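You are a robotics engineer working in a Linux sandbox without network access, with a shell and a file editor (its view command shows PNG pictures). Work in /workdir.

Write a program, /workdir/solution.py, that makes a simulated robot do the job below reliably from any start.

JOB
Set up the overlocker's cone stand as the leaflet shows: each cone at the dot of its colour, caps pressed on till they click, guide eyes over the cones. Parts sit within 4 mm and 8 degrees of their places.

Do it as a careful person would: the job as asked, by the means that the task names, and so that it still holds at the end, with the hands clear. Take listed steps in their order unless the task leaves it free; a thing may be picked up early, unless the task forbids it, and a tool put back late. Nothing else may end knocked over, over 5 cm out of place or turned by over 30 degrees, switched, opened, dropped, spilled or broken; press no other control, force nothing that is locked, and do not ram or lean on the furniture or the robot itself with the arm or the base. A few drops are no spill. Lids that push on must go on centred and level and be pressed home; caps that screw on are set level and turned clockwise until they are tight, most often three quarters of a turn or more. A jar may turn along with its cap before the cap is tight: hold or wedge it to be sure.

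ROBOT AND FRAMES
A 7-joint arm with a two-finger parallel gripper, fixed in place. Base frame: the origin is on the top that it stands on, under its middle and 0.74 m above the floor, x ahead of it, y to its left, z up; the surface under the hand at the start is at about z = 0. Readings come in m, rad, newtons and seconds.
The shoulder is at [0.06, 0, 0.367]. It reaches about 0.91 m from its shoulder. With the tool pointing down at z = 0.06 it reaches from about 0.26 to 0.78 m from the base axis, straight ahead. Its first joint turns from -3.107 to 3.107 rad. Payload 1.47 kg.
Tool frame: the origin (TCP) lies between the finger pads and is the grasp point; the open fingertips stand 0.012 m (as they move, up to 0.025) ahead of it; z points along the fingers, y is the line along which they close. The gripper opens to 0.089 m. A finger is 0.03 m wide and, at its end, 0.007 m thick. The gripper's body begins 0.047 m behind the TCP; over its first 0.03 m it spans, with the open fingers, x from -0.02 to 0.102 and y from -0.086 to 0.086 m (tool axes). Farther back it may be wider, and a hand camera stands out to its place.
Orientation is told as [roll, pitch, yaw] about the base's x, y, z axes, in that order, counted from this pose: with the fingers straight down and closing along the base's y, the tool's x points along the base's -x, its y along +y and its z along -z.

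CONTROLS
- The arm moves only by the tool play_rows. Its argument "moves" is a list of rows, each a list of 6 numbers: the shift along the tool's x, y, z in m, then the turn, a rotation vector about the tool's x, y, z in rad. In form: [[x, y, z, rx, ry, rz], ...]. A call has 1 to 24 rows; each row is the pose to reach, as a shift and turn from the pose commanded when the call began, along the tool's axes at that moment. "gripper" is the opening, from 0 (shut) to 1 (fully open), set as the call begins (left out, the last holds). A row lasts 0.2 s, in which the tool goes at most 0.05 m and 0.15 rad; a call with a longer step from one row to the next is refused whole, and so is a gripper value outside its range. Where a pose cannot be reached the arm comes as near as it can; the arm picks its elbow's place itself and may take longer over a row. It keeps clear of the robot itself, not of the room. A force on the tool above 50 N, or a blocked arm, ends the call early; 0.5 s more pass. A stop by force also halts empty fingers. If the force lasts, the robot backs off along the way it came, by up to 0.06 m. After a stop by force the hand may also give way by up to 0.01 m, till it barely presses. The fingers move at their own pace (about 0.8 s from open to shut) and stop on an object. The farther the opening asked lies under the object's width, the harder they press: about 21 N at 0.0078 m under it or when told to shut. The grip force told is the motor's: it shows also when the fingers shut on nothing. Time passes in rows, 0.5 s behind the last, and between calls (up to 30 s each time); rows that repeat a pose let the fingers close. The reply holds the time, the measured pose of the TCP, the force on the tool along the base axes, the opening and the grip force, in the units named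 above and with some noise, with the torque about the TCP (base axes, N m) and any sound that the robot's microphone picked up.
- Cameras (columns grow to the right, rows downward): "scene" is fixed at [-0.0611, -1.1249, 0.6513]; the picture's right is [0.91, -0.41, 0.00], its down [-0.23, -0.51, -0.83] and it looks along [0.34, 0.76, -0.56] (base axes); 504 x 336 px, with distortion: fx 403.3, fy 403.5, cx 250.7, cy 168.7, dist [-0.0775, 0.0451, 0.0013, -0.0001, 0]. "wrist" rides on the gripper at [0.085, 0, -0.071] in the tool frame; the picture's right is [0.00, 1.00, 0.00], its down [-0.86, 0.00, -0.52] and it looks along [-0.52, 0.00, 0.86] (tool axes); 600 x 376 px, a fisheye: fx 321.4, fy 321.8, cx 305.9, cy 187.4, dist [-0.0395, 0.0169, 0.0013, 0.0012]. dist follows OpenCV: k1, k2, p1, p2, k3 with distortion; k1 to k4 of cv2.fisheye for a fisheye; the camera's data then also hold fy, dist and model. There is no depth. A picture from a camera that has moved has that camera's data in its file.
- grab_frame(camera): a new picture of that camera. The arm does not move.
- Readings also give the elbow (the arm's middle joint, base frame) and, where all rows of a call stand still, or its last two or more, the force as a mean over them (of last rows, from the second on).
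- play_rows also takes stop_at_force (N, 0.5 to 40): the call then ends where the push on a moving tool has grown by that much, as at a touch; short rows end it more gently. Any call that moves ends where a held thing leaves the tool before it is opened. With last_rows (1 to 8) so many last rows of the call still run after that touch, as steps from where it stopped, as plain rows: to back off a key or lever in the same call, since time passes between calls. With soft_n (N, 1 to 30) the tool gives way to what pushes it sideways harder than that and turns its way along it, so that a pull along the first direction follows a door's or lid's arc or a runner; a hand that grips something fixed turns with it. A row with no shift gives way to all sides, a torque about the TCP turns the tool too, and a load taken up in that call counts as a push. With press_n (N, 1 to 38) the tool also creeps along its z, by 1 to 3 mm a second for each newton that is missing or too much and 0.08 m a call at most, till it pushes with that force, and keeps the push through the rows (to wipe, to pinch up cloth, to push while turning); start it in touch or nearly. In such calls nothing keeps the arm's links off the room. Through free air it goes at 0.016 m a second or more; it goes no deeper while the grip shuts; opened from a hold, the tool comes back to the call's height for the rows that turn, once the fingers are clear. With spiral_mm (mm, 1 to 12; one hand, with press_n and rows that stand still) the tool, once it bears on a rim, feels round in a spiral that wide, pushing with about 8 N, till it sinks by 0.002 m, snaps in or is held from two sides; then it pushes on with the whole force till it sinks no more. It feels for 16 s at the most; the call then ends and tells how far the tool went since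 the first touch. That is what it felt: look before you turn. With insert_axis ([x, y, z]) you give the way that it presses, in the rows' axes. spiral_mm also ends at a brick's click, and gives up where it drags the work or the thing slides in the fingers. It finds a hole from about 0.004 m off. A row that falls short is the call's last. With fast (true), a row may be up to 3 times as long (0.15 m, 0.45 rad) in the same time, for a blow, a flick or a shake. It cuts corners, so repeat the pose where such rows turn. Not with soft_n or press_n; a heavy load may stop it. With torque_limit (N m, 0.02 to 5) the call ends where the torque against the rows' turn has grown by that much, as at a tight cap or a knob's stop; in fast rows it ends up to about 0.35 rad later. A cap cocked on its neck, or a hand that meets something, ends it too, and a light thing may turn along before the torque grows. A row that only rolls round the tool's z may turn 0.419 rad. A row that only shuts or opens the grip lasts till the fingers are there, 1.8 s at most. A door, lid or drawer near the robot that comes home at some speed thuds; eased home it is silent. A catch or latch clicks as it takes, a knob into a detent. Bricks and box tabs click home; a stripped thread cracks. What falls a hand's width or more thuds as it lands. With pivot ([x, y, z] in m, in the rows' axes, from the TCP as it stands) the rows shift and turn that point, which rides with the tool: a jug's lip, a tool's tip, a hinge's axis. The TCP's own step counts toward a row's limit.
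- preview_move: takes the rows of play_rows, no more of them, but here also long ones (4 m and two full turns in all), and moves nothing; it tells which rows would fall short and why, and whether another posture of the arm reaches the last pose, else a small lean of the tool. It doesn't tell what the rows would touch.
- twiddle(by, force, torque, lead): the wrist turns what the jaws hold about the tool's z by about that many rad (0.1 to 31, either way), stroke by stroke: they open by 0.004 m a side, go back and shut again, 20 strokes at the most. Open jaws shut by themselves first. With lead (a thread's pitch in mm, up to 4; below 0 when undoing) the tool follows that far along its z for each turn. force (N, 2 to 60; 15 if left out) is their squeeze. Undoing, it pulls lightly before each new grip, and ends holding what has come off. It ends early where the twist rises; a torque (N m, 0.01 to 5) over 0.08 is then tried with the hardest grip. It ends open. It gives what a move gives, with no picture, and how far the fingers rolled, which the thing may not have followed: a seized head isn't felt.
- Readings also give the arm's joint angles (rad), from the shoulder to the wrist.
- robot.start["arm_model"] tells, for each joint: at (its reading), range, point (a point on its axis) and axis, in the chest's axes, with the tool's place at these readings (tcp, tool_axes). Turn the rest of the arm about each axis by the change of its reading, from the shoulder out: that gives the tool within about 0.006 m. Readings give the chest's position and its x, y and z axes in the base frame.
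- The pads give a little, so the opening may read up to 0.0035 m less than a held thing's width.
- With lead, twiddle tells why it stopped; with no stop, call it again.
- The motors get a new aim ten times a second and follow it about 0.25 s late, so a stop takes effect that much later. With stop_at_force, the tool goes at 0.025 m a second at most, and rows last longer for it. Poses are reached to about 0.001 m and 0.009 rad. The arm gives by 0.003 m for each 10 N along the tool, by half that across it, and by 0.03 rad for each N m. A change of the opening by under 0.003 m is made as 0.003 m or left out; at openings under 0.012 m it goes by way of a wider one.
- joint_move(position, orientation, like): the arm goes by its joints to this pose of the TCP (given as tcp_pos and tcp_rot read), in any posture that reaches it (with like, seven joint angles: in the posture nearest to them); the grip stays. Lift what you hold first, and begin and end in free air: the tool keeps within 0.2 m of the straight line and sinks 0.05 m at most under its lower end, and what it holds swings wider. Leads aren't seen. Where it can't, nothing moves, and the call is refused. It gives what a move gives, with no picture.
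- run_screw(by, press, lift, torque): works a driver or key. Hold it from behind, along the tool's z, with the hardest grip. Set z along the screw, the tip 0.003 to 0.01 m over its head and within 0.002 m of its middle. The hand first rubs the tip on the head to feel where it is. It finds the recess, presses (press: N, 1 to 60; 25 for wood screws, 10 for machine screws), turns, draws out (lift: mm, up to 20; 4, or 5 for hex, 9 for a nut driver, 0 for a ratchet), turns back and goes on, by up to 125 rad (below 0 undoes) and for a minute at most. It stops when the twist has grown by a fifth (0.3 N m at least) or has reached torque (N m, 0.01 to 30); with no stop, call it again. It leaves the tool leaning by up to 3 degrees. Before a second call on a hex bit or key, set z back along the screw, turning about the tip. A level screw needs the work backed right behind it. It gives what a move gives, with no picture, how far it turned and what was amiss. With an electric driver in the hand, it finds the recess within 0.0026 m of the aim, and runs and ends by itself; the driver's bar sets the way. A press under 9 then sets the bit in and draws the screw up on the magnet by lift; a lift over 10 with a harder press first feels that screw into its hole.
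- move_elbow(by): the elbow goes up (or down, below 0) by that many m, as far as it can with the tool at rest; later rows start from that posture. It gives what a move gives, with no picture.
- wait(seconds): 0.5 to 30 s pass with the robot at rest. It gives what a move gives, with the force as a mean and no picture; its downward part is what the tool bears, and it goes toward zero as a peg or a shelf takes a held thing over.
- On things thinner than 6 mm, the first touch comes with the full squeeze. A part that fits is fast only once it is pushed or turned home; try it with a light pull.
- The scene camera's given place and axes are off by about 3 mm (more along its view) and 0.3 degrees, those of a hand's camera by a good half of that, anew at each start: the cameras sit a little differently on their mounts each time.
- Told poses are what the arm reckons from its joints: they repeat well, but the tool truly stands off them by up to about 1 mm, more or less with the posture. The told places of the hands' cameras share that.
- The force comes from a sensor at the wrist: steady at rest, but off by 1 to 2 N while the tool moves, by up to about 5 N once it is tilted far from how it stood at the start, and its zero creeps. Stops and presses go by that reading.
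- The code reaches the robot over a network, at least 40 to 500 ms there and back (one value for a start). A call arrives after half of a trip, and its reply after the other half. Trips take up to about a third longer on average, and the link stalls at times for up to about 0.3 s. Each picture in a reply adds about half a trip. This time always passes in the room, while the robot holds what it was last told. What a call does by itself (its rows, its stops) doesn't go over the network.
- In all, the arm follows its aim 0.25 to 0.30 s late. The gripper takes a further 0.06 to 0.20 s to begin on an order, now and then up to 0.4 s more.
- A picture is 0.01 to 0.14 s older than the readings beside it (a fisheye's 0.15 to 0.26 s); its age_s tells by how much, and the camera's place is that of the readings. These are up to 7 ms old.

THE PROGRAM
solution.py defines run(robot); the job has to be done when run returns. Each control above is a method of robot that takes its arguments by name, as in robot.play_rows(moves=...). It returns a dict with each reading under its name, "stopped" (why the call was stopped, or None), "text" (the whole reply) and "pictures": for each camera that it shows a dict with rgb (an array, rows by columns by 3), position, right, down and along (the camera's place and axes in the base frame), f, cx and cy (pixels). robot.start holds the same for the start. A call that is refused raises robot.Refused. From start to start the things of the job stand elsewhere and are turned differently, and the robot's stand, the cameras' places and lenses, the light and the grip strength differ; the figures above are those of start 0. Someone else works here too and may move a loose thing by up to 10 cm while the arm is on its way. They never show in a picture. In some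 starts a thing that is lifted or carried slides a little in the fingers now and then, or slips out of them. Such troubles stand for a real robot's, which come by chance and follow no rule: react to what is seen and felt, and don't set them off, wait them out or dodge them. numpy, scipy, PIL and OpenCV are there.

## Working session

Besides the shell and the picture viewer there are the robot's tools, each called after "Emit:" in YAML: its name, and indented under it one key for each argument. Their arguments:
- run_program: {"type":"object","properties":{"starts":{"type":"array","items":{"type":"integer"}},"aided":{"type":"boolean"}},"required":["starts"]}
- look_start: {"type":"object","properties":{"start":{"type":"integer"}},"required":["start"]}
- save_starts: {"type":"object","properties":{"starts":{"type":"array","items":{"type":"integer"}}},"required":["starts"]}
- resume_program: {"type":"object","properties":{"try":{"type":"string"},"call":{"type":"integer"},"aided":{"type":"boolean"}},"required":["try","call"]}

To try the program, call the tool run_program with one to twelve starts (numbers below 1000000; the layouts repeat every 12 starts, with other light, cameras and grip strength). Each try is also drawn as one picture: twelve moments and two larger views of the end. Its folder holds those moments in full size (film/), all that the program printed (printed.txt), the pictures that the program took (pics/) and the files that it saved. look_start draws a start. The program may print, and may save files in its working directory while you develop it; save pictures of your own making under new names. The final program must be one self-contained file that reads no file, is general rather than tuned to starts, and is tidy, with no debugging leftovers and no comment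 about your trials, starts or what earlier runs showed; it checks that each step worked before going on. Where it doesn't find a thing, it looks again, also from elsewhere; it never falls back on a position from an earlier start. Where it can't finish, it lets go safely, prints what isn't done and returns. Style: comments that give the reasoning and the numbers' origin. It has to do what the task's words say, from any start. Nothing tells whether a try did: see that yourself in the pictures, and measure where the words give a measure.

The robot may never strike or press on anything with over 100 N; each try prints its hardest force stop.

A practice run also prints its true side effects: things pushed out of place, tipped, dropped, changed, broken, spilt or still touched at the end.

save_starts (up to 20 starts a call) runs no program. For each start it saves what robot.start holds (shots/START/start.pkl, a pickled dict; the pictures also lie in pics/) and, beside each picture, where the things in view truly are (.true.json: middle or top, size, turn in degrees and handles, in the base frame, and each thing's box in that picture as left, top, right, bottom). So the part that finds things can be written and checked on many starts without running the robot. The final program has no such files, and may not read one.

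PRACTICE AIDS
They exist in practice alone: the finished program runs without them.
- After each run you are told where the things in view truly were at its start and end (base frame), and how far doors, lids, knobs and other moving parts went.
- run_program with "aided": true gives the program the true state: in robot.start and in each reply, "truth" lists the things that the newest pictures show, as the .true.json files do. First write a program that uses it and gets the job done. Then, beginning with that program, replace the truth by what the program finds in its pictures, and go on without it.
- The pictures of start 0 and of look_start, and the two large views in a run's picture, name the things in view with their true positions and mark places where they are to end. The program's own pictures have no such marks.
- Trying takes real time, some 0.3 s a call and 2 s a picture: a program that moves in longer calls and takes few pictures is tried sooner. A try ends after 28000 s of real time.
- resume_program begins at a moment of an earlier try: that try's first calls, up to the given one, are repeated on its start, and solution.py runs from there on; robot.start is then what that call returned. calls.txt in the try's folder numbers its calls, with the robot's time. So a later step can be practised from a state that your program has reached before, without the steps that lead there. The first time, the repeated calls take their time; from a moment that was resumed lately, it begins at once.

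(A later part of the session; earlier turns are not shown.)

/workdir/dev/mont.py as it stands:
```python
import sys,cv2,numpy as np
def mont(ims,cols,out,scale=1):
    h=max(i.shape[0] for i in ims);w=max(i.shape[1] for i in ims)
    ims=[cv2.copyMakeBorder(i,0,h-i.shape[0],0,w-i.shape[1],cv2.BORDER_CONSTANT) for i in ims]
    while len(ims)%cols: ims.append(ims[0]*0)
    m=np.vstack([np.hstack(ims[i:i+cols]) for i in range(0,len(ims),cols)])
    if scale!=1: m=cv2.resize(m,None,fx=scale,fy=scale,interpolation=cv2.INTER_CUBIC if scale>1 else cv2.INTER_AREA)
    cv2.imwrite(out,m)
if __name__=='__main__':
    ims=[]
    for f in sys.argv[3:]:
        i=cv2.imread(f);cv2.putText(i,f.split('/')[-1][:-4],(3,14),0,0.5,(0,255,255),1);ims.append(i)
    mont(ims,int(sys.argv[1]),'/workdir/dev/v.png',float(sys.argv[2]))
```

Emit:
run_program:
  starts: [0,1,2,3,4,5,6,7,8,9,10,11]
  aided: true

```text
start 0: the program ran to its end; ended at 23 s after 19 calls; force stops 0; side effects: none; picture: runs/007_start0/film.png
truly, at the start (base frame, m): felt pad middle [0.31, -0.124, 0.004], turned -84.0 degrees; cone holder middle [0.196, -0.13, 0.019], turned -74.0 degrees; thread cone middle [0.434, -0.571, 0.038], turned -67.0 degrees; felt pad middle [0.256, -0.56, 0.004], turned -80.0 degrees; cone holder middle [0.189, -0.51, 0.019], turned -78.0 degrees; thread cone middle [0.423, -0.684, 0.038], turned -102.0 degrees; felt pad middle [0.253, -0.017, 0.004], turned -67.0 degrees; cone holder middle [0.121, -0.15, 0.019], turned -77.0 degrees; thread cone middle [0.444, -0.154, 0.038], turned -120.0 degrees; felt pad middle [0.296, -0.681, 0.004], turned -91.0 degrees; cone holder middle [0.12, -0.607, 0.019], turned -57.0 degrees; thread cone middle [0.457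, -0.027, 0.038], turned -72.0 degrees; mast middle [0.172, -0.709, 0.106], turned -91.0 degrees; thread guide bar middle [0.126, -0.343, 0.009], turned -113.0 degrees; cone cap middle [0.177, -0.034, 0.01], turned -94.0 degrees; cone cap middle [0.17, 0.045, 0.01], turned -64.0 degrees
truly, at the end (base frame, m): felt pad middle [0.31, -0.124, 0.004], turned -84.0 degrees; cone holder middle [0.196, -0.13, 0.019], turned -74.0 degrees; thread cone middle [0.434, -0.571, 0.038], turned -67.0 degrees; felt pad middle [0.256, -0.56, 0.004], turned -80.0 degrees; cone holder middle [0.189, -0.51, 0.019], turned -78.0 degrees; thread cone middle [0.423, -0.684, 0.038], turned -102.0 degrees; felt pad middle [0.253, -0.017, 0.004], turned -67.0 degrees; cone holder middle [0.121, -0.15, 0.019], turned -77.0 degrees; thread cone middle [0.444, -0.154, 0.038], turned -120.0 degrees; felt pad middle [0.296, -0.681, 0.004], turned -91.0 degrees; cone holder middle [0.12, -0.607, 0.019], turned -57.0 degrees; thread cone middle [0.457, -0.027, 0.038], turned -72.0 degrees; mast middle [0.172, -0.709, 0.106], turned -91.0 degrees; thread guide bar middle [0.126, -0.343, 0.009], turned -113.0 degrees; cone cap middle [0.177, -0.034, 0.01], turned -94.0 degrees; cone cap middle [0.17, 0.045, 0.01], turned -64.0 degrees

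start 1: the program ran to its end; ended at 24 s after 19 calls; force stops 0; side effects: none; picture: runs/007_start1/film.png
truly, at the start (base frame, m): felt pad middle [0.545, 0.243, 0.004], turned -151.0 degrees; cone holder middle [0.517, 0.313, 0.019], turned -115.0 degrees; thread cone middle [0.398, -0.208, 0.038], turned -151.0 degrees; felt pad middle [0.31, -0.089, 0.004], turned -133.0 degrees; cone holder middle [0.255, -0.038, 0.019], turned -168.0 degrees; thread cone middle [0.303, -0.255, 0.038], turned -145.0 degrees; felt pad middle [0.681, 0.27, 0.004], turned -160.0 degrees; cone holder middle [0.631, 0.326, 0.019], turned -164.0 degrees; thread cone middle [0.667, 0.146, 0.038], turned -120.0 degrees; felt pad middle [0.341, -0.162, 0.004], turned -134.0 degrees; cone holder middle [0.206, -0.105, 0.019], turned -166.0 degrees; thread cone middle [0.736, 0.194, 0.038], turned -150.0 degrees; mast middle [0.181, -0.222, 0.106], turned -140.0 degrees; thread guide bar middle [0.337, 0.133, 0.009], turned -143.0 degrees; cone cap middle [0.603, 0.451, 0.01], turned -136.0 degrees; cone cap middle [0.676, 0.381, 0.01], turned -126.0 degrees
truly, at the end (base frame, m): felt pad middle [0.545, 0.243, 0.004], turned -151.0 degrees; cone holder middle [0.517, 0.313, 0.019], turned -115.0 degrees; thread cone middle [0.398, -0.208, 0.038], turned -151.0 degrees; felt pad middle [0.31, -0.089, 0.004], turned -133.0 degrees; cone holder middle [0.255, -0.038, 0.019], turned -168.0 degrees; thread cone middle [0.303, -0.255, 0.038], turned -145.0 degrees; felt pad middle [0.681, 0.27, 0.004], turned -160.0 degrees; cone holder middle [0.631, 0.326, 0.019], turned -164.0 degrees; thread cone middle [0.667, 0.146, 0.038], turned -120.0 degrees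; felt pad middle [0.341, -0.162, 0.004], turned -134.0 degrees; cone holder middle [0.206, -0.105, 0.019], turned -166.0 degrees; thread cone middle [0.736, 0.194, 0.038], turned -150.0 degrees; mast middle [0.181, -0.222, 0.106], turned -140.0 degrees; thread guide bar middle [0.337, 0.133, 0.009], turned -143.0 degrees; cone cap middle [0.603, 0.451, 0.01], turned -136.0 degrees; cone cap middle [0.676, 0.381, 0.01], turned -126.0 degrees

start 2: the program ran to its end; ended at 24 s after 19 calls; force stops 0; side effects: none; picture: runs/007_start2/film.png
truly, at the start (base frame, m): felt pad middle [0.385, 0.02, 0.004], turned -45.0 degrees; cone holder middle [0.284, -0.051, 0.019], turned -25.0 degrees; thread cone middle [0.749, -0.214, 0.038], turned -37.0 degrees; felt pad middle [0.542, -0.269, 0.004], turned -82.0 degrees; cone holder middle [0.651, -0.323, 0.019], turned -51.0 degrees; thread cone middle [0.807, -0.293, 0.038], turned -22.0 degrees; felt pad middle [0.327, 0.117, 0.004], turned -70.0 degrees; cone holder middle [0.215, -0.027, 0.019], turned -63.0 degrees; thread cone middle [0.441, 0.082, 0.038], turned -51.0 degrees; felt pad middle [0.704, -0.286, 0.004], turned -57.0 degrees; cone holder middle [0.629, -0.391, 0.019], turned -80.0 degrees; thread cone middle [0.417, 0.213, 0.038], turned -57.0 degrees; mast middle [0.692, -0.502, 0.106], turned -55.0 degrees; thread guide bar middle [0.381, -0.181, 0.009], turned -19.0 degrees; cone cap middle [0.188, 0.079, 0.01], turned -37.0 degrees; cone cap middle [0.21, 0.2, 0.01], turned -34.0 degrees
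truly, at the end (base frame, m): felt pad middle [0.385, 0.02, 0.004], turned -45.0 degrees; cone holder middle [0.284, -0.051, 0.019], turned -25.0 degrees; thread cone middle [0.749, -0.214, 0.038], turned -37.0 degrees; felt pad middle [0.542, -0.269, 0.004], turned -82.0 degrees; cone holder middle [0.651, -0.323, 0.019], turned -51.0 degrees; thread cone middle [0.807, -0.293, 0.038], turned -22.0 degrees; felt pad middle [0.327, 0.117, 0.004], turned -70.0 degrees; cone holder middle [0.215, -0.027, 0.019], turned -63.0 degrees; thread cone middle [0.441, 0.082, 0.038], turned -51.0 degrees; felt pad middle [0.704, -0.286, 0.004], turned -57.0 degrees; cone holder middle [0.629, -0.391, 0.019], turned -80.0 degrees; thread cone middle [0.417, 0.213, 0.038], turned -57.0 degrees; mast middle [0.692, -0.502, 0.106], turned -55.0 degrees; thread guide bar middle [0.381, -0.181, 0.009], turned -19.0 degrees; cone cap middle [0.188, 0.079, 0.01], turned -37.0 degrees; cone cap middle [0.21, 0.2, 0.01], turned -34.0 degrees

start 3: the program ran to its end; ended at 23 s after 19 calls; force stops 0; side effects: none; picture: runs/007_start3/film.png
truly, at the start (base frame, m): felt pad middle [0.314, -0.14, 0.004], turned -93.0 degrees; cone holder middle [0.071, -0.204, 0.019], turned -127.0 degrees; thread cone middle [0.364, -0.569, 0.038], turned -118.0 degrees; felt pad middle [0.268, -0.579, 0.004], turned -84.0 degrees; cone holder middle [0.142, -0.591, 0.019], turned -112.0 degrees; thread cone middle [0.431, -0.673, 0.038], turned -89.0 degrees; felt pad middle [0.266, -0.034, 0.004], turned -107.0 degrees; cone holder middle [0.159, -0.057, 0.019], turned -79.0 degrees; thread cone middle [0.418, -0.237, 0.038], turned -80.0 degrees; felt pad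 middle [0.343, -0.648, 0.004], turned -90.0 degrees; cone holder middle [0.067, -0.519, 0.019], turned -57.0 degrees; thread cone middle [0.42, -0.143, 0.038], turned -94.0 degrees; mast middle [0.288, -0.757, 0.106], turned -84.0 degrees; thread guide bar middle [0.201, -0.409, 0.009], turned -89.0 degrees; cone cap middle [0.179, 0.082, 0.01], turned -76.0 degrees; cone cap middle [0.151, 0.0, 0.01], turned -105.0 degrees
truly, at the end (base frame, m): felt pad middle [0.314, -0.14, 0.004], turned -93.0 degrees; cone holder middle [0.071, -0.204, 0.019], turned -127.0 degrees; thread cone middle [0.364, -0.569, 0.038], turned -118.0 degrees; felt pad middle [0.268, -0.579, 0.004], turned -84.0 degrees; cone holder middle [0.142, -0.591, 0.019], turned -112.0 degrees; thread cone middle [0.431, -0.673, 0.038], turned -89.0 degrees; felt pad middle [0.266, -0.034, 0.004], turned -107.0 degrees; cone holder middle [0.159, -0.057, 0.019], turned -79.0 degrees; thread cone middle [0.418, -0.237, 0.038], turned -80.0 degrees; felt pad middle [0.343, -0.648, 0.004], turned -90.0 degrees; cone holder middle [0.067, -0.519, 0.019], turned -57.0 degrees; thread cone middle [0.42, -0.143, 0.038], turned -94.0 degrees; mast middle [0.288, -0.757, 0.106], turned -84.0 degrees; thread guide bar middle [0.201, -0.409, 0.009], turned -89.0 degrees; cone cap middle [0.179, 0.082, 0.01], turned -76.0 degrees; cone cap middle [0.151, 0.0, 0.01], turned -105.0 degrees

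start 4: the program ran to its end; ended at 24 s after 19 calls; force stops 0; side effects: none; picture: runs/007_start4/film.png
truly, at the start (base frame, m): felt pad middle [0.282, -0.131, 0.004], turned -91.0 degrees; cone holder middle [0.182, -0.158, 0.019], turned -54.0 degrees; thread cone middle [0.412, -0.531, 0.038], turned -93.0 degrees; felt pad middle [0.323, -0.554, 0.004], turned -102.0 degrees; cone holder middle [0.157, -0.525, 0.019], turned -72.0 degrees; thread cone middle [0.494, -0.628, 0.038], turned -79.0 degrees; felt pad middle [0.274, -0.039, 0.004], turned -119.0 degrees; cone holder middle [0.163, -0.035, 0.019], turned -98.0 degrees; thread cone middle [0.398, -0.152, 0.038], turned -87.0 degrees; felt pad middle [0.275, -0.692, 0.004], turned -68.0 degrees; cone holder middle [0.162, -0.59, 0.019], turned -73.0 degrees; thread cone middle [0.43, -0.05, 0.038], turned -68.0 degrees; mast middle [0.112, -0.742, 0.106], turned -94.0 degrees; thread guide bar middle [0.184, -0.356, 0.009], turned -95.0 degrees; cone cap middle [0.183, 0.077, 0.01], turned -81.0 degrees; cone cap middle [0.362, -0.07, 0.01], turned -106.0 degrees
truly, at the end (base frame, m): felt pad middle [0.282, -0.131, 0.004], turned -91.0 degrees; cone holder middle [0.182, -0.158, 0.019], turned -54.0 degrees; thread cone middle [0.412, -0.531, 0.038], turned -93.0 degrees; felt pad middle [0.323, -0.554, 0.004], turned -102.0 degrees; cone holder middle [0.157, -0.525, 0.019], turned -72.0 degrees; thread cone middle [0.494, -0.628, 0.038], turned -79.0 degrees; felt pad middle [0.274, -0.039, 0.004], turned -119.0 degrees; cone holder middle [0.163, -0.035, 0.019], turned -98.0 degrees; thread cone middle [0.398, -0.152, 0.038], turned -87.0 degrees;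 felt pad middle [0.275, -0.692, 0.004], turned -68.0 degrees; cone holder middle [0.162, -0.59, 0.019], turned -73.0 degrees; thread cone middle [0.43, -0.05, 0.038], turned -68.0 degrees; mast middle [0.112, -0.742, 0.106], turned -94.0 degrees; thread guide bar middle [0.184, -0.356, 0.009], turned -95.0 degrees; cone cap middle [0.183, 0.077, 0.01], turned -81.0 degrees; cone cap middle [0.362, -0.07, 0.01], turned -106.0 degrees

start 5: the program ran to its end; ended at 27 s after 19 calls; force stops 0; side effects: none; picture: runs/007_start5/film.png
truly, at the start (base frame, m): felt pad middle [0.59, 0.292, 0.004], turned -145.0 degrees; cone holder middle [0.515, 0.345, 0.019], turned -121.0 degrees; thread cone middle [0.341, -0.093, 0.038], turned -136.0 degrees; felt pad middle [0.25, 0.035, 0.004], turned -142.0 degrees; cone holder middle [0.224, 0.166, 0.019], turned -123.0 degrees; thread cone middle [0.295, -0.158, 0.038], turned -165.0 degrees; felt pad middle [0.638, 0.391, 0.004], turned -134.0 degrees; cone holder middle [0.492, 0.46, 0.019], turned -159.0 degrees; thread cone middle [0.695, 0.17, 0.038], turned -106.0 degrees; felt pad middle [0.232, -0.048, 0.004], turned -130.0 degrees; cone holder middle [0.157, -0.064, 0.019], turned -126.0 degrees; thread cone middle [0.749, 0.257, 0.038], turned -118.0 degrees; mast middle [0.224, -0.211, 0.106], turned -149.0 degrees; thread guide bar middle [0.374, 0.258, 0.009], turned -132.0 degrees; cone cap middle [0.583, 0.467, 0.01], turned -153.0 degrees; cone cap middle [0.74, 0.464, 0.01], turned -122.0 degrees
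truly, at the end (base frame, m): felt pad middle [0.59, 0.292, 0.004], turned -145.0 degrees; cone holder middle [0.515, 0.345, 0.019], turned -121.0 degrees; thread cone middle [0.341, -0.093, 0.038], turned -136.0 degrees; felt pad middle [0.25, 0.035, 0.004], turned -142.0 degrees; cone holder middle [0.224, 0.166, 0.019], turned -123.0 degrees; thread cone middle [0.295, -0.158, 0.038], turned -165.0 degrees; felt pad middle [0.638, 0.391, 0.004], turned -134.0 degrees; cone holder middle [0.492, 0.46, 0.019], turned -159.0 degrees; thread cone middle [0.695, 0.17, 0.038], turned -106.0 degrees; felt pad middle [0.232, -0.048, 0.004], turned -130.0 degrees; cone holder middle [0.157, -0.064, 0.019], turned -126.0 degrees; thread cone middle [0.749, 0.257, 0.038], turned -118.0 degrees; mast middle [0.224, -0.211, 0.106], turned -149.0 degrees; thread guide bar middle [0.374, 0.258, 0.009], turned -132.0 degrees; cone cap middle [0.583, 0.467, 0.01], turned -153.0 degrees; cone cap middle [0.74, 0.464, 0.01], turned -122.0 degrees

start 6: the program ran to its end; ended at 22 s after 19 calls; force stops 0; side effects: none; picture: runs/007_start6/film.png
truly, at the start (base frame, m): felt pad middle [0.364, -0.073, 0.004], turned -37.0 degrees; cone holder middle [0.253, -0.066, 0.019], turned -16.0 degrees; thread cone middle [0.734, -0.203, 0.038], turned -64.0 degrees; felt pad middle [0.647, -0.287, 0.004], turned -72.0 degrees; cone holder middle [0.565, -0.387, 0.019], turned -48.0 degrees; thread cone middle [0.824, -0.29, 0.038], turned -78.0 degrees; felt pad middle [0.386, 0.079, 0.004], turned -34.0 degrees; cone holder middle [0.28, 0.016, 0.019], turned -45.0 degrees; thread cone middle [0.486, 0.104, 0.038], turned -45.0 degrees; felt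 pad middle [0.734, -0.313, 0.004], turned -46.0 degrees; cone holder middle [0.679, -0.356, 0.019], turned -26.0 degrees; thread cone middle [0.435, 0.227, 0.038], turned -10.0 degrees; mast middle [0.716, -0.493, 0.106], turned -80.0 degrees; thread guide bar middle [0.462, -0.253, 0.009], turned -37.0 degrees; cone cap middle [0.16, -0.08, 0.01], turned -54.0 degrees; cone cap middle [0.205, 0.118, 0.01], turned -67.0 degrees
truly, at the end (base frame, m): felt pad middle [0.364, -0.073, 0.004], turned -37.0 degrees; cone holder middle [0.253, -0.066, 0.019], turned -16.0 degrees; thread cone middle [0.734, -0.203, 0.038], turned -64.0 degrees; felt pad middle [0.647, -0.287, 0.004], turned -72.0 degrees; cone holder middle [0.565, -0.387, 0.019], turned -48.0 degrees; thread cone middle [0.824, -0.29, 0.038], turned -78.0 degrees; felt pad middle [0.386, 0.079, 0.004], turned -34.0 degrees; cone holder middle [0.28, 0.016, 0.019], turned -45.0 degrees; thread cone middle [0.486, 0.104, 0.038], turned -45.0 degrees; felt pad middle [0.734, -0.313, 0.004], turned -46.0 degrees; cone holder middle [0.679, -0.356, 0.019], turned -26.0 degrees; thread cone middle [0.435, 0.227, 0.038], turned -10.0 degrees; mast middle [0.716, -0.493, 0.106], turned -80.0 degrees; thread guide bar middle [0.462, -0.253, 0.009], turned -37.0 degrees; cone cap middle [0.16, -0.08, 0.01], turned -54.0 degrees; cone cap middle [0.205, 0.118, 0.01], turned -67.0 degrees

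start 7: the program ran to its end; ended at 25 s after 19 calls; force stops 0; side effects: none; picture: runs/007_start7/film.png
truly, at the start (base frame, m): felt pad middle [0.321, -0.033, 0.004], turned -26.0 degrees; cone holder middle [0.249, -0.064, 0.019], turned -75.0 degrees; thread cone middle [0.73, -0.192, 0.038], turned -63.0 degrees; felt pad middle [0.656, -0.26, 0.004], turned -50.0 degrees; cone holder middle [0.544, -0.331, 0.019], turned -16.0 degrees; thread cone middle [0.819, -0.287, 0.038], turned -68.0 degrees; felt pad middle [0.328, 0.082, 0.004], turned -25.0 degrees; cone holder middle [0.25, 0.047, 0.019], turned -66.0 degrees; thread cone middle [0.423, 0.11, 0.038], turned -51.0 degrees; felt pad middle [0.767, -0.362, 0.004], turned -18.0 degrees; cone holder middle [0.628, -0.349, 0.019], turned -73.0 degrees; thread cone middle [0.408, 0.202, 0.038], turned -45.0 degrees; mast middle [0.728, -0.454, 0.106], turned -81.0 degrees; thread guide bar middle [0.442, -0.192, 0.009], turned -50.0 degrees; cone cap middle [0.208, -0.008, 0.01], turned -47.0 degrees; cone cap middle [0.356, 0.162, 0.01], turned -55.0 degrees
truly, at the end (base frame, m): felt pad middle [0.321, -0.033, 0.004], turned -26.0 degrees; cone holder middle [0.249, -0.064, 0.019], turned -75.0 degrees; thread cone middle [0.73, -0.192, 0.038], turned -63.0 degrees; felt pad middle [0.656, -0.26, 0.004], turned -50.0 degrees; cone holder middle [0.544, -0.331, 0.019], turned -16.0 degrees; thread cone middle [0.819, -0.287, 0.038], turned -68.0 degrees; felt pad middle [0.328, 0.082, 0.004], turned -25.0 degrees; cone holder middle [0.25, 0.047, 0.019], turned -66.0 degrees; thread cone middle [0.423, 0.11, 0.038], turned -51.0 degrees; felt pad middle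 [0.767, -0.362, 0.004], turned -18.0 degrees; cone holder middle [0.628, -0.349, 0.019], turned -73.0 degrees; thread cone middle [0.408, 0.202, 0.038], turned -45.0 degrees; mast middle [0.728, -0.454, 0.106], turned -81.0 degrees; thread guide bar middle [0.442, -0.192, 0.009], turned -50.0 degrees; cone cap middle [0.208, -0.008, 0.01], turned -47.0 degrees; cone cap middle [0.356, 0.162, 0.01], turned -55.0 degrees

start 8: the program ran to its end; ended at 28 s after 19 calls; force stops 0; side effects: none; picture: runs/007_start8/film.png
truly, at the start (base frame, m): felt pad middle [0.323, 0.004, 0.004], turned -66.0 degrees; cone holder middle [0.344, -0.079, 0.019], turned -19.0 degrees; thread cone middle [0.737, -0.191, 0.038], turned -33.0 degrees; felt pad middle [0.689, -0.271, 0.004], turned -57.0 degrees; cone holder middle [0.627, -0.353, 0.019], turned -49.0 degrees; thread cone middle [0.784, -0.261, 0.038], turned -39.0 degrees; felt pad middle [0.338, 0.129, 0.004], turned -62.0 degrees; cone holder middle [0.229, 0.021, 0.019], turned -11.0 degrees; thread cone middle [0.426, 0.089, 0.038], turned -36.0 degrees; felt pad middle [0.707, -0.373, 0.004], turned -40.0 degrees; cone holder middle [0.552, -0.42, 0.019], turned -41.0 degrees; thread cone middle [0.457, 0.184, 0.038], turned -26.0 degrees; mast middle [0.765, -0.464, 0.106], turned -34.0 degrees; thread guide bar middle [0.46, -0.252, 0.009], turned -69.0 degrees; cone cap middle [0.206, -0.065, 0.01], turned -35.0 degrees; cone cap middle [0.207, 0.098, 0.01], turned -28.0 degrees
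truly, at the end (base frame, m): felt pad middle [0.323, 0.004, 0.004], turned -66.0 degrees; cone holder middle [0.344, -0.079, 0.019], turned -19.0 degrees; thread cone middle [0.737, -0.191, 0.038], turned -33.0 degrees; felt pad middle [0.689, -0.271, 0.004], turned -57.0 degrees; cone holder middle [0.627, -0.353, 0.019], turned -49.0 degrees; thread cone middle [0.784, -0.261, 0.038], turned -39.0 degrees; felt pad middle [0.338, 0.129, 0.004], turned -62.0 degrees; cone holder middle [0.229, 0.021, 0.019], turned -11.0 degrees; thread cone middle [0.426, 0.089, 0.038], turned -36.0 degrees; felt pad middle [0.707, -0.373, 0.004], turned -40.0 degrees; cone holder middle [0.552, -0.42, 0.019], turned -41.0 degrees; thread cone middle [0.457, 0.184, 0.038], turned -26.0 degrees; mast middle [0.765, -0.464, 0.106], turned -34.0 degrees; thread guide bar middle [0.46, -0.252, 0.009], turned -69.0 degrees; cone cap middle [0.206, -0.065, 0.01], turned -35.0 degrees; cone cap middle [0.207, 0.098, 0.01], turned -28.0 degrees

start 9: the program ran to its end; ended at 22 s after 19 calls; force stops 0; side effects: none; picture: runs/007_start9/film.png
truly, at the start (base frame, m): felt pad middle [0.658, -0.138, 0.004], turned 173.0 degrees; cone holder middle [0.573, -0.004, 0.019], turned -174.0 degrees; thread cone middle [0.243, -0.386, 0.038], turned -174.0 degrees; felt pad middle [0.231, -0.186, 0.004], turned -152.0 degrees; cone holder middle [0.222, -0.088, 0.019], turned -172.0 degrees; thread cone middle [0.166, -0.276, 0.038], turned 178.0 degrees; felt pad middle [0.756, -0.162, 0.004], turned -165.0 degrees; cone holder middle [0.643, -0.066, 0.019], turned -149.0 degrees; thread cone middle [0.679, -0.274, 0.038], turned 176.0 degrees; felt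 pad middle [0.14, -0.185, 0.004], turned 161.0 degrees; cone holder middle [0.151, -0.072, 0.019], turned 172.0 degrees; thread cone middle [0.788, -0.259, 0.038], turned 176.0 degrees; mast middle [-0.005, -0.21, 0.106], turned -173.0 degrees; thread guide bar middle [0.393, -0.041, 0.009], turned -168.0 degrees; cone cap middle [0.733, -0.061, 0.01], turned -141.0 degrees; cone cap middle [0.825, -0.03, 0.01], turned 166.0 degrees
truly, at the end (base frame, m): felt pad middle [0.658, -0.138, 0.004], turned 173.0 degrees; cone holder middle [0.573, -0.004, 0.019], turned -174.0 degrees; thread cone middle [0.243, -0.386, 0.038], turned -174.0 degrees; felt pad middle [0.231, -0.186, 0.004], turned -152.0 degrees; cone holder middle [0.222, -0.088, 0.019], turned -172.0 degrees; thread cone middle [0.166, -0.276, 0.038], turned 178.0 degrees; felt pad middle [0.756, -0.162, 0.004], turned -165.0 degrees; cone holder middle [0.643, -0.066, 0.019], turned -149.0 degrees; thread cone middle [0.679, -0.274, 0.038], turned 176.0 degrees; felt pad middle [0.14, -0.185, 0.004], turned 161.0 degrees; cone holder middle [0.151, -0.072, 0.019], turned 172.0 degrees; thread cone middle [0.788, -0.259, 0.038], turned 176.0 degrees; mast middle [-0.005, -0.21, 0.106], turned -173.0 degrees; thread guide bar middle [0.393, -0.041, 0.009], turned -168.0 degrees; cone cap middle [0.733, -0.061, 0.01], turned -141.0 degrees; cone cap middle [0.825, -0.03, 0.01], turned 166.0 degrees

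start 10: the program ran to its end; ended at 21 s after 19 calls; force stops 0; side effects: none; picture: runs/007_start10/film.png
truly, at the start (base frame, m): felt pad middle [0.554, 0.369, 0.004], turned -136.0 degrees; cone holder middle [0.489, 0.44, 0.019], turned -161.0 degrees; thread cone middle [0.384, -0.039, 0.038], turned -114.0 degrees; felt pad middle [0.297, 0.051, 0.004], turned -133.0 degrees; cone holder middle [0.247, 0.118, 0.019], turned -112.0 degrees; thread cone middle [0.311, -0.093, 0.038], turned -159.0 degrees; felt pad middle [0.648, 0.382, 0.004], turned -118.0 degrees; cone holder middle [0.606, 0.436, 0.019], turned -163.0 degrees; thread cone middle [0.672, 0.27, 0.038], turned -123.0 degrees; felt pad middle [0.243, -0.046, 0.004], turned -140.0 degrees; cone holder middle [0.16, -0.001, 0.019], turned -137.0 degrees; thread cone middle [0.73, 0.335, 0.038], turned -139.0 degrees; mast middle [0.232, -0.145, 0.106], turned -132.0 degrees; thread guide bar middle [0.347, 0.259, 0.009], turned -117.0 degrees; cone cap middle [0.51, 0.547, 0.01], turned -107.0 degrees; cone cap middle [0.619, 0.567, 0.01], turned -114.0 degrees
truly, at the end (base frame, m): felt pad middle [0.554, 0.369, 0.004], turned -136.0 degrees; cone holder middle [0.489, 0.44, 0.019], turned -161.0 degrees; thread cone middle [0.384, -0.039, 0.038], turned -114.0 degrees; felt pad middle [0.297, 0.051, 0.004], turned -133.0 degrees; cone holder middle [0.247, 0.118, 0.019], turned -112.0 degrees; thread cone middle [0.311, -0.093, 0.038], turned -159.0 degrees; felt pad middle [0.648, 0.382, 0.004], turned -118.0 degrees; cone holder middle [0.606, 0.436, 0.019], turned -163.0 degrees; thread cone middle [0.672, 0.27, 0.038], turned -123.0 degrees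; felt pad middle [0.243, -0.046, 0.004], turned -140.0 degrees; cone holder middle [0.16, -0.001, 0.019], turned -137.0 degrees; thread cone middle [0.73, 0.335, 0.038], turned -139.0 degrees; mast middle [0.232, -0.145, 0.106], turned -132.0 degrees; thread guide bar middle [0.347, 0.259, 0.009], turned -117.0 degrees; cone cap middle [0.51, 0.547, 0.01], turned -107.0 degrees; cone cap middle [0.619, 0.567, 0.01], turned -114.0 degrees

start 11: the program ran to its end; ended at 21 s after 19 calls; force stops 0; side effects: none; picture: runs/007_start11/film.png
truly, at the start (base frame, m): felt pad middle [0.355, -0.129, 0.004], turned -63.0 degrees; cone holder middle [0.21, -0.123, 0.019], turned -80.0 degrees; thread cone middle [0.439, -0.451, 0.038], turned -57.0 degrees; felt pad middle [0.194, -0.553, 0.004], turned -104.0 degrees; cone holder middle [0.121, -0.57, 0.019], turned -118.0 degrees; thread cone middle [0.426, -0.583, 0.038], turned -95.0 degrees; felt pad middle [0.353, -0.011, 0.004], turned -99.0 degrees; cone holder middle [0.134, -0.169, 0.019], turned -83.0 degrees; thread cone middle [0.474, -0.131, 0.038], turned -56.0 degrees; felt pad middle [0.284, -0.619, 0.004], turned -59.0 degrees; cone holder middle [0.161, -0.64, 0.019], turned -87.0 degrees; thread cone middle [0.477, -0.041, 0.038], turned -112.0 degrees; mast middle [0.215, -0.736, 0.106], turned -88.0 degrees; thread guide bar middle [0.151, -0.344, 0.009], turned -64.0 degrees; cone cap middle [0.217, -0.032, 0.01], turned -125.0 degrees; cone cap middle [0.16, 0.001, 0.01], turned -114.0 degrees
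truly, at the end (base frame, m): felt pad middle [0.355, -0.129, 0.004], turned -63.0 degrees; cone holder middle [0.21, -0.123, 0.019], turned -80.0 degrees; thread cone middle [0.439, -0.451, 0.038], turned -57.0 degrees; felt pad middle [0.194, -0.553, 0.004], turned -104.0 degrees; cone holder middle [0.121, -0.57, 0.019], turned -118.0 degrees; thread cone middle [0.426, -0.583, 0.038], turned -95.0 degrees; felt pad middle [0.353, -0.011, 0.004], turned -99.0 degrees; cone holder middle [0.134, -0.169, 0.019], turned -83.0 degrees; thread cone middle [0.474, -0.131, 0.038], turned -56.0 degrees; felt pad middle [0.284, -0.619, 0.004], turned -59.0 degrees; cone holder middle [0.161, -0.64, 0.019], turned -87.0 degrees; thread cone middle [0.477, -0.041, 0.038], turned -112.0 degrees; mast middle [0.215, -0.736, 0.106], turned -88.0 degrees; thread guide bar middle [0.151, -0.344, 0.009], turned -64.0 degrees; cone cap middle [0.217, -0.032, 0.01], turned -125.0 degrees; cone cap middle [0.16, 0.001, 0.01], turned -114.0 degrees
```

```bash
cd /workdir && cat runs/007_start0/log.txt; ls runs/007_start0 runs/007_start0/pics; for k in 1 3 5 9; do tail -3 runs/007_start$k/log.txt; done; python3 dev/mont.py 2 1 runs/007_start3/pics/*_wrist.png runs/007_start3/pics/*_scene.png
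```

```text
  1 play_rows 2  1.1 [0.1887, -0.4924, 0.3601] [0.002, 0.0, -0.002] F [0.0, 0.2, -0.1] w 0.0888 0.2 q [-1.28  0.11 -0.04  1.81  0.    1.22  1.82]  
  2 joint_move 0  4.0 [0.1737, -0.4355, 0.3402] [-0.003, 0.543, 1.826] F [-0.3, -0.2, 0.1] w 0.0888 0.1 q [-1.28 -0.39 -0.04  2.61 -0.02  0.38  0.02]  
  3 play_rows 2  5.1 [0.1737, -0.4356, 0.3402] [-0.003, 0.543, 1.826] F [-0.14, -0.28, -0.04] w 0.0888 0.2 q [-1.28 -0.39 -0.04  2.61 -0.02  0.38  0.02]  
  4 grab_frame {'camera': 'wrist'} 
  5 preview_move  {'every row is in reach': ''}
pred [-1.2415  0.3775 -0.0136  1.8014  0.0108  0.4228 -0.0075] True 0.6634185710890579 True
  6 play_rows 8  8.0 [0.2702, -0.641, 0.3147] [0.002, 0.539, 1.89] F [-0.02, -0.81, -0.31] w 0.0888 0.1 q [-1.22  0.38 -0.04  1.8   0.03  0.42 -0.02]  
  7 grab_frame {'camera': 'wrist'} 
  8 preview_move  {'every row is in reach': ''}
pred [-1.1298 -0.2686  0.009   2.5852  0.0067  0.285  -0.0051] True 0.5738508200997647 True
  9 play_rows 8  10.8 [0.2633, -0.4226, 0.3154] [0.0, 0.547, 2.021] F [-0.43, 0.16, -0.2] w 0.0888 0.0 q [-1.17 -0.27  0.05  2.59  0.04  0.28 -0.03]  
  10 grab_frame {'camera': 'wrist'} 
  11 preview_move  {'every row is in reach': ''}
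pred [-0.9251 -1.075   0.0963  2.9303  0.1223  0.9367 -0.0956] True 0.228722363621495 True
  12 play_rows 8  14.3 [0.2465, -0.2019, 0.3239] [-0.002, 0.351, 2.312] F [-0.46, 0.44, -0.18] w 0.0888 0.0 q [-1.37 -1.18  0.47  2.9   0.61  1.09 -0.48]  
  13 grab_frame {'camera': 'wrist'} 
  14 preview_move  {'every row is in reach': ''}
pred [-0.8322 -1.2956  0.6088  2.8714  0.7923  1.2353 -0.6481] True 0.26534648549532136 True
  15 play_rows 9  17.4 [0.3338, -0.0195, 0.3244] [-0.002, 0.355, 3.072] F [0.11, 0.56, -0.04] w 0.0888 0.0 q [-1.13 -1.51  0.72  2.84  1.    1.51 -0.84]  
  16 grab_frame {'camera': 'wrist'} 
  17 grab_frame {'camera': 'scene'} 
  18 play_rows 14  21.6 [0.4611, -0.2047, 0.33] [0.0, 0.004, -1.81] F [-0.2, 0.0, -0.1] w 0.0888 0.0 q [-1.88 -0.28  1.31  2.09  0.3   1.14 -2.05]  
  19 move_elbow 0 {'by': 0.3} 22.7 [0.4611, -0.2044, 0.3299] [0.002, 0.004, -1.81] F [0.0, 0.0, -0.2] w 0.0888 0.0 q [-1.8  -0.22  1.25  2.1   0.24  1.13 -1.99]  {'out of reach, approached as far as the arm can': 'row 1'}
runs/007_start0:
calls.txt
film
film.png
log.txt
pics
printed.txt
solution.py

runs/007_start0/pics:
000_scene.json
000_scene.png
000_wrist.json
000_wrist.png
005_wrist.json
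005_wrist.png
008_wrist.json
008_wrist.png
012_wrist.json
012_wrist.png
015_wrist.json
015_wrist.png
019_wrist.json
019_wrist.png
020_scene.json
020_scene.png
  17 grab_frame {'camera': 'scene'} 
  18 play_rows 14  22.5 [0.5079, 0.0407, 0.3297] [-0.002, 0.0, -1.248] F [-0.3, 0.1, 0.2] w 0.0888 0.1 q [ 0.15 -0.06 -0.06  2.1  -0.    1.1  -1.8 ]  
  19 move_elbow 0 {'by': 0.3} 23.5 [0.5079, 0.0405, 0.3298] [-0.002, 0.0, -1.25] F [0.0, -0.2, 0.1] w 0.0888 0.1 q [ 0.15 -0.06 -0.06  2.1  -0.    1.1  -1.8 ]  {'out of reach, approached as far as the arm can': 'row 1'}
  17 grab_frame {'camera': 'scene'} 
  18 play_rows 14  21.7 [0.4564, -0.2132, 0.3303] [0.004, 0.002, -1.832] F [0.0, 0.2, 0.3] w 0.0888 0.1 q [ 0.94 -0.33 -1.32  2.1  -0.35  1.15 -1.53]  
  19 move_elbow 0 {'by': 0.3} 22.8 [0.4565, -0.2128, 0.3303] [0.004, 0.002, -1.832] F [0.1, 0.0, 0.2] w 0.0888 0.1 q [ 0.86 -0.26 -1.27  2.1  -0.27  1.13 -1.59]  {'out of reach, approached as far as the arm can': 'row 1'}
  17 grab_frame {'camera': 'scene'} 
  18 play_rows 14  26.1 [0.503, 0.0799, 0.3299] [-0.002, -0.002, -1.159] F [-0.2, 0.1, -0.1] w 0.0888 0.1 q [-0.25 -0.07  0.42  2.1   0.03  1.1  -1.83]  
  19 move_elbow 0 {'by': 0.3} 27.3 [0.5032, 0.0804, 0.33] [-0.002, -0.002, -1.159] F [-0.2, 0.0, -0.2] w 0.0888 0.1 q [-0.25 -0.07  0.42  2.1   0.03  1.1  -1.83]  {'out of reach, approached as far as the arm can': 'row 1'}
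  17 grab_frame {'camera': 'scene'} 
  18 play_rows 14  20.8 [0.4303, -0.2552, 0.3298] [0.005, 0.0, -1.942] F [0.1, -0.1, 0.1] w 0.0889 0.0 q [-1.92 -0.24  1.24  2.1   0.25  1.12 -2.  ]  
  19 move_elbow 0 {'by': 0.3} 22.1 [0.4306, -0.2554, 0.3298] [0.005, 0.002, -1.942] F [0.2, 0.1, -0.1] w 0.0889 0.1 q [-1.61 -0.12  0.97  2.11  0.12  1.1  -1.89]  {'out of reach, approached as far as the arm can': 'row 1'}
```

View /workdir/dev/v.png

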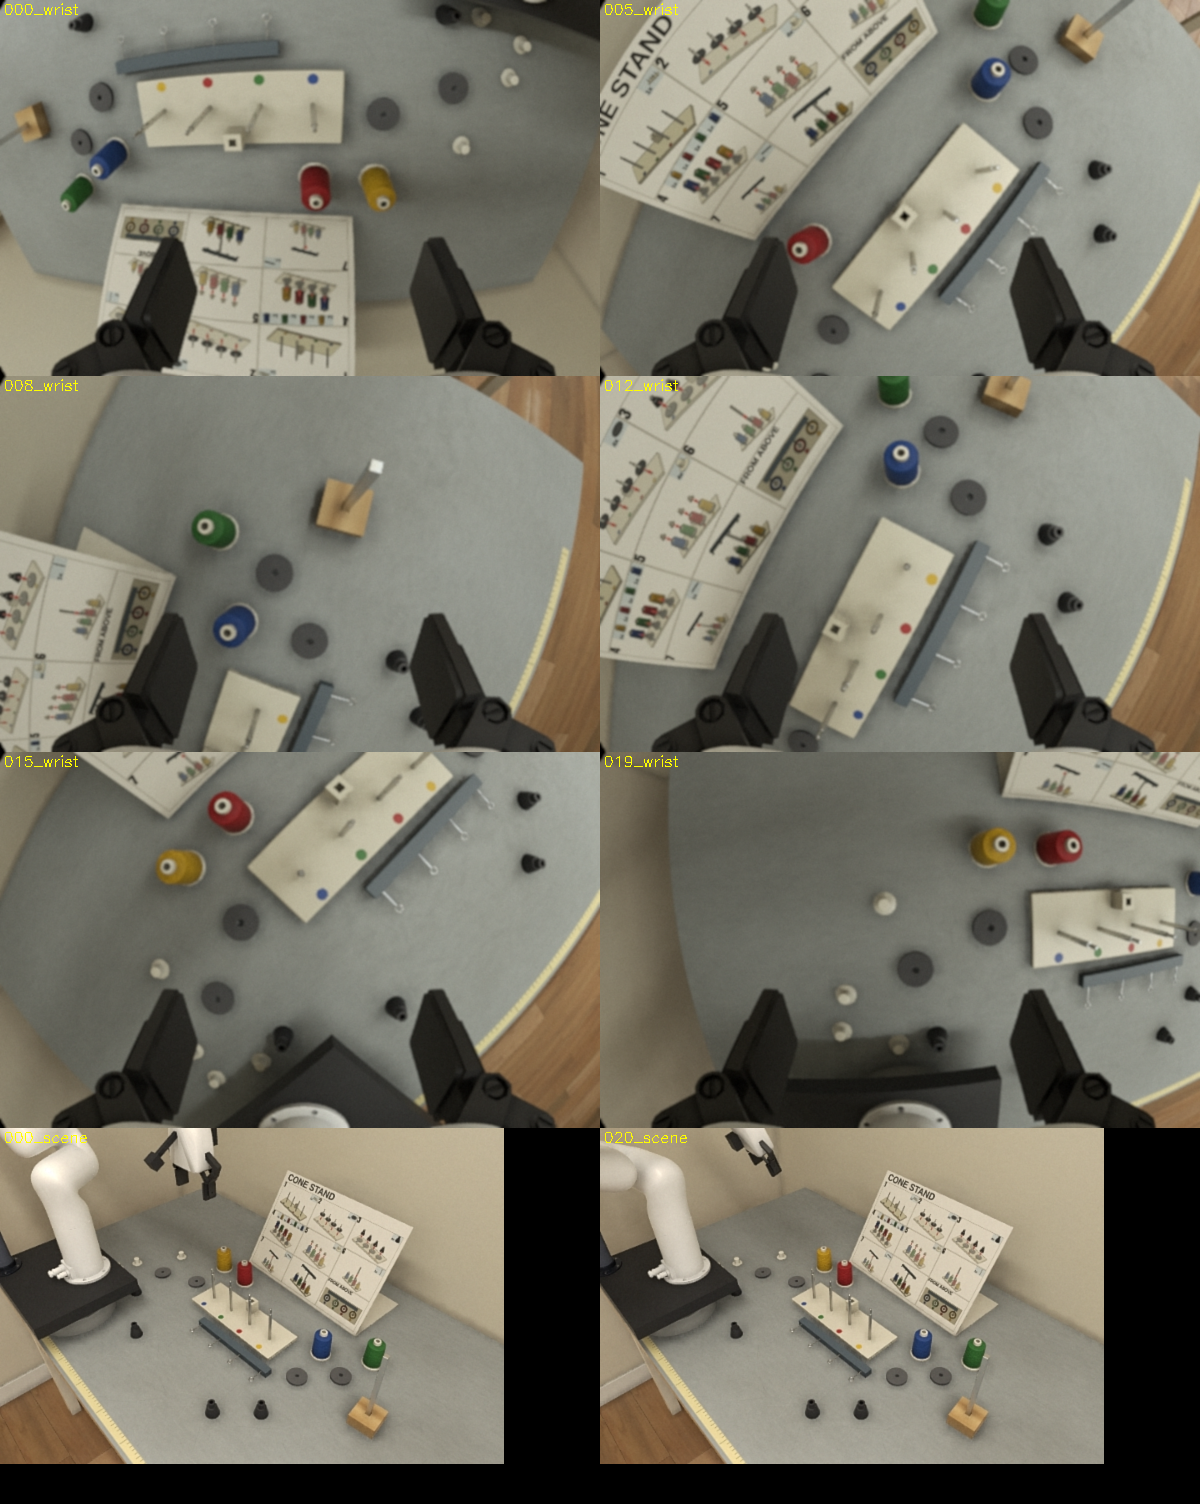

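```bash
cd /workdir && python3 dev/mont.py 3 0.75 $(for k in 0 1 2 4 5 6 7 8 9 10 11 3; do echo runs/007_start$k/pics/005_wrist.png; done); ls shots/0 shots/0/pics; head -c 900 shots/0/pics/000_scene.true.json
```

```text
shots/0:
pics
start.pkl

shots/0/pics:
000_scene.json
000_scene.png
000_scene.true.json
000_wrist.json
000_wrist.png
000_wrist.true.json
{"time_s": 0.0, "things": [{"name": "felt pad", "centre": [0.31, -0.124, 0.004], "size": [0.05, 0.05, 0.008], "yaw": -84.0, "tilt": 0, "foot_top_z": [0.0, 0.008], "box": [220, 146, 236, 157]}, {"name": "cone holder", "centre": [0.196, -0.13, 0.019], "size": [0.033, 0.033, 0.038], "yaw": -74.0, "tilt": 0, "foot_top_z": [0.0, 0.038], "box": [188, 149, 199, 165]}, {"name": "thread cone", "centre": [0.434, -0.571, 0.038], "size": [0.05, 0.05, 0.076], "yaw": -67.0, "tilt": 0, "foot_top_z": [0.0, 0.076], "box": [335, 205, 358, 240]}, {"name": "felt pad", "centre": [0.256, -0.56, 0.004], "size": [0.05, 0.05, 0.008], "yaw": -80.0, "tilt": 0, "foot_top_z": [0.0, 0.008], "box": [266, 242, 288, 259]}, {"name": "cone holder", "centre": [0.189, -0.51, 0.019], "size": [0.033, 0.033, 0.038], "yaw": -78.0, "tilt": 0, "foot_top_z": [0.0, 0.038], "box": [233, 231, 247, 251]}, {"name": "thread cone", "cent
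```

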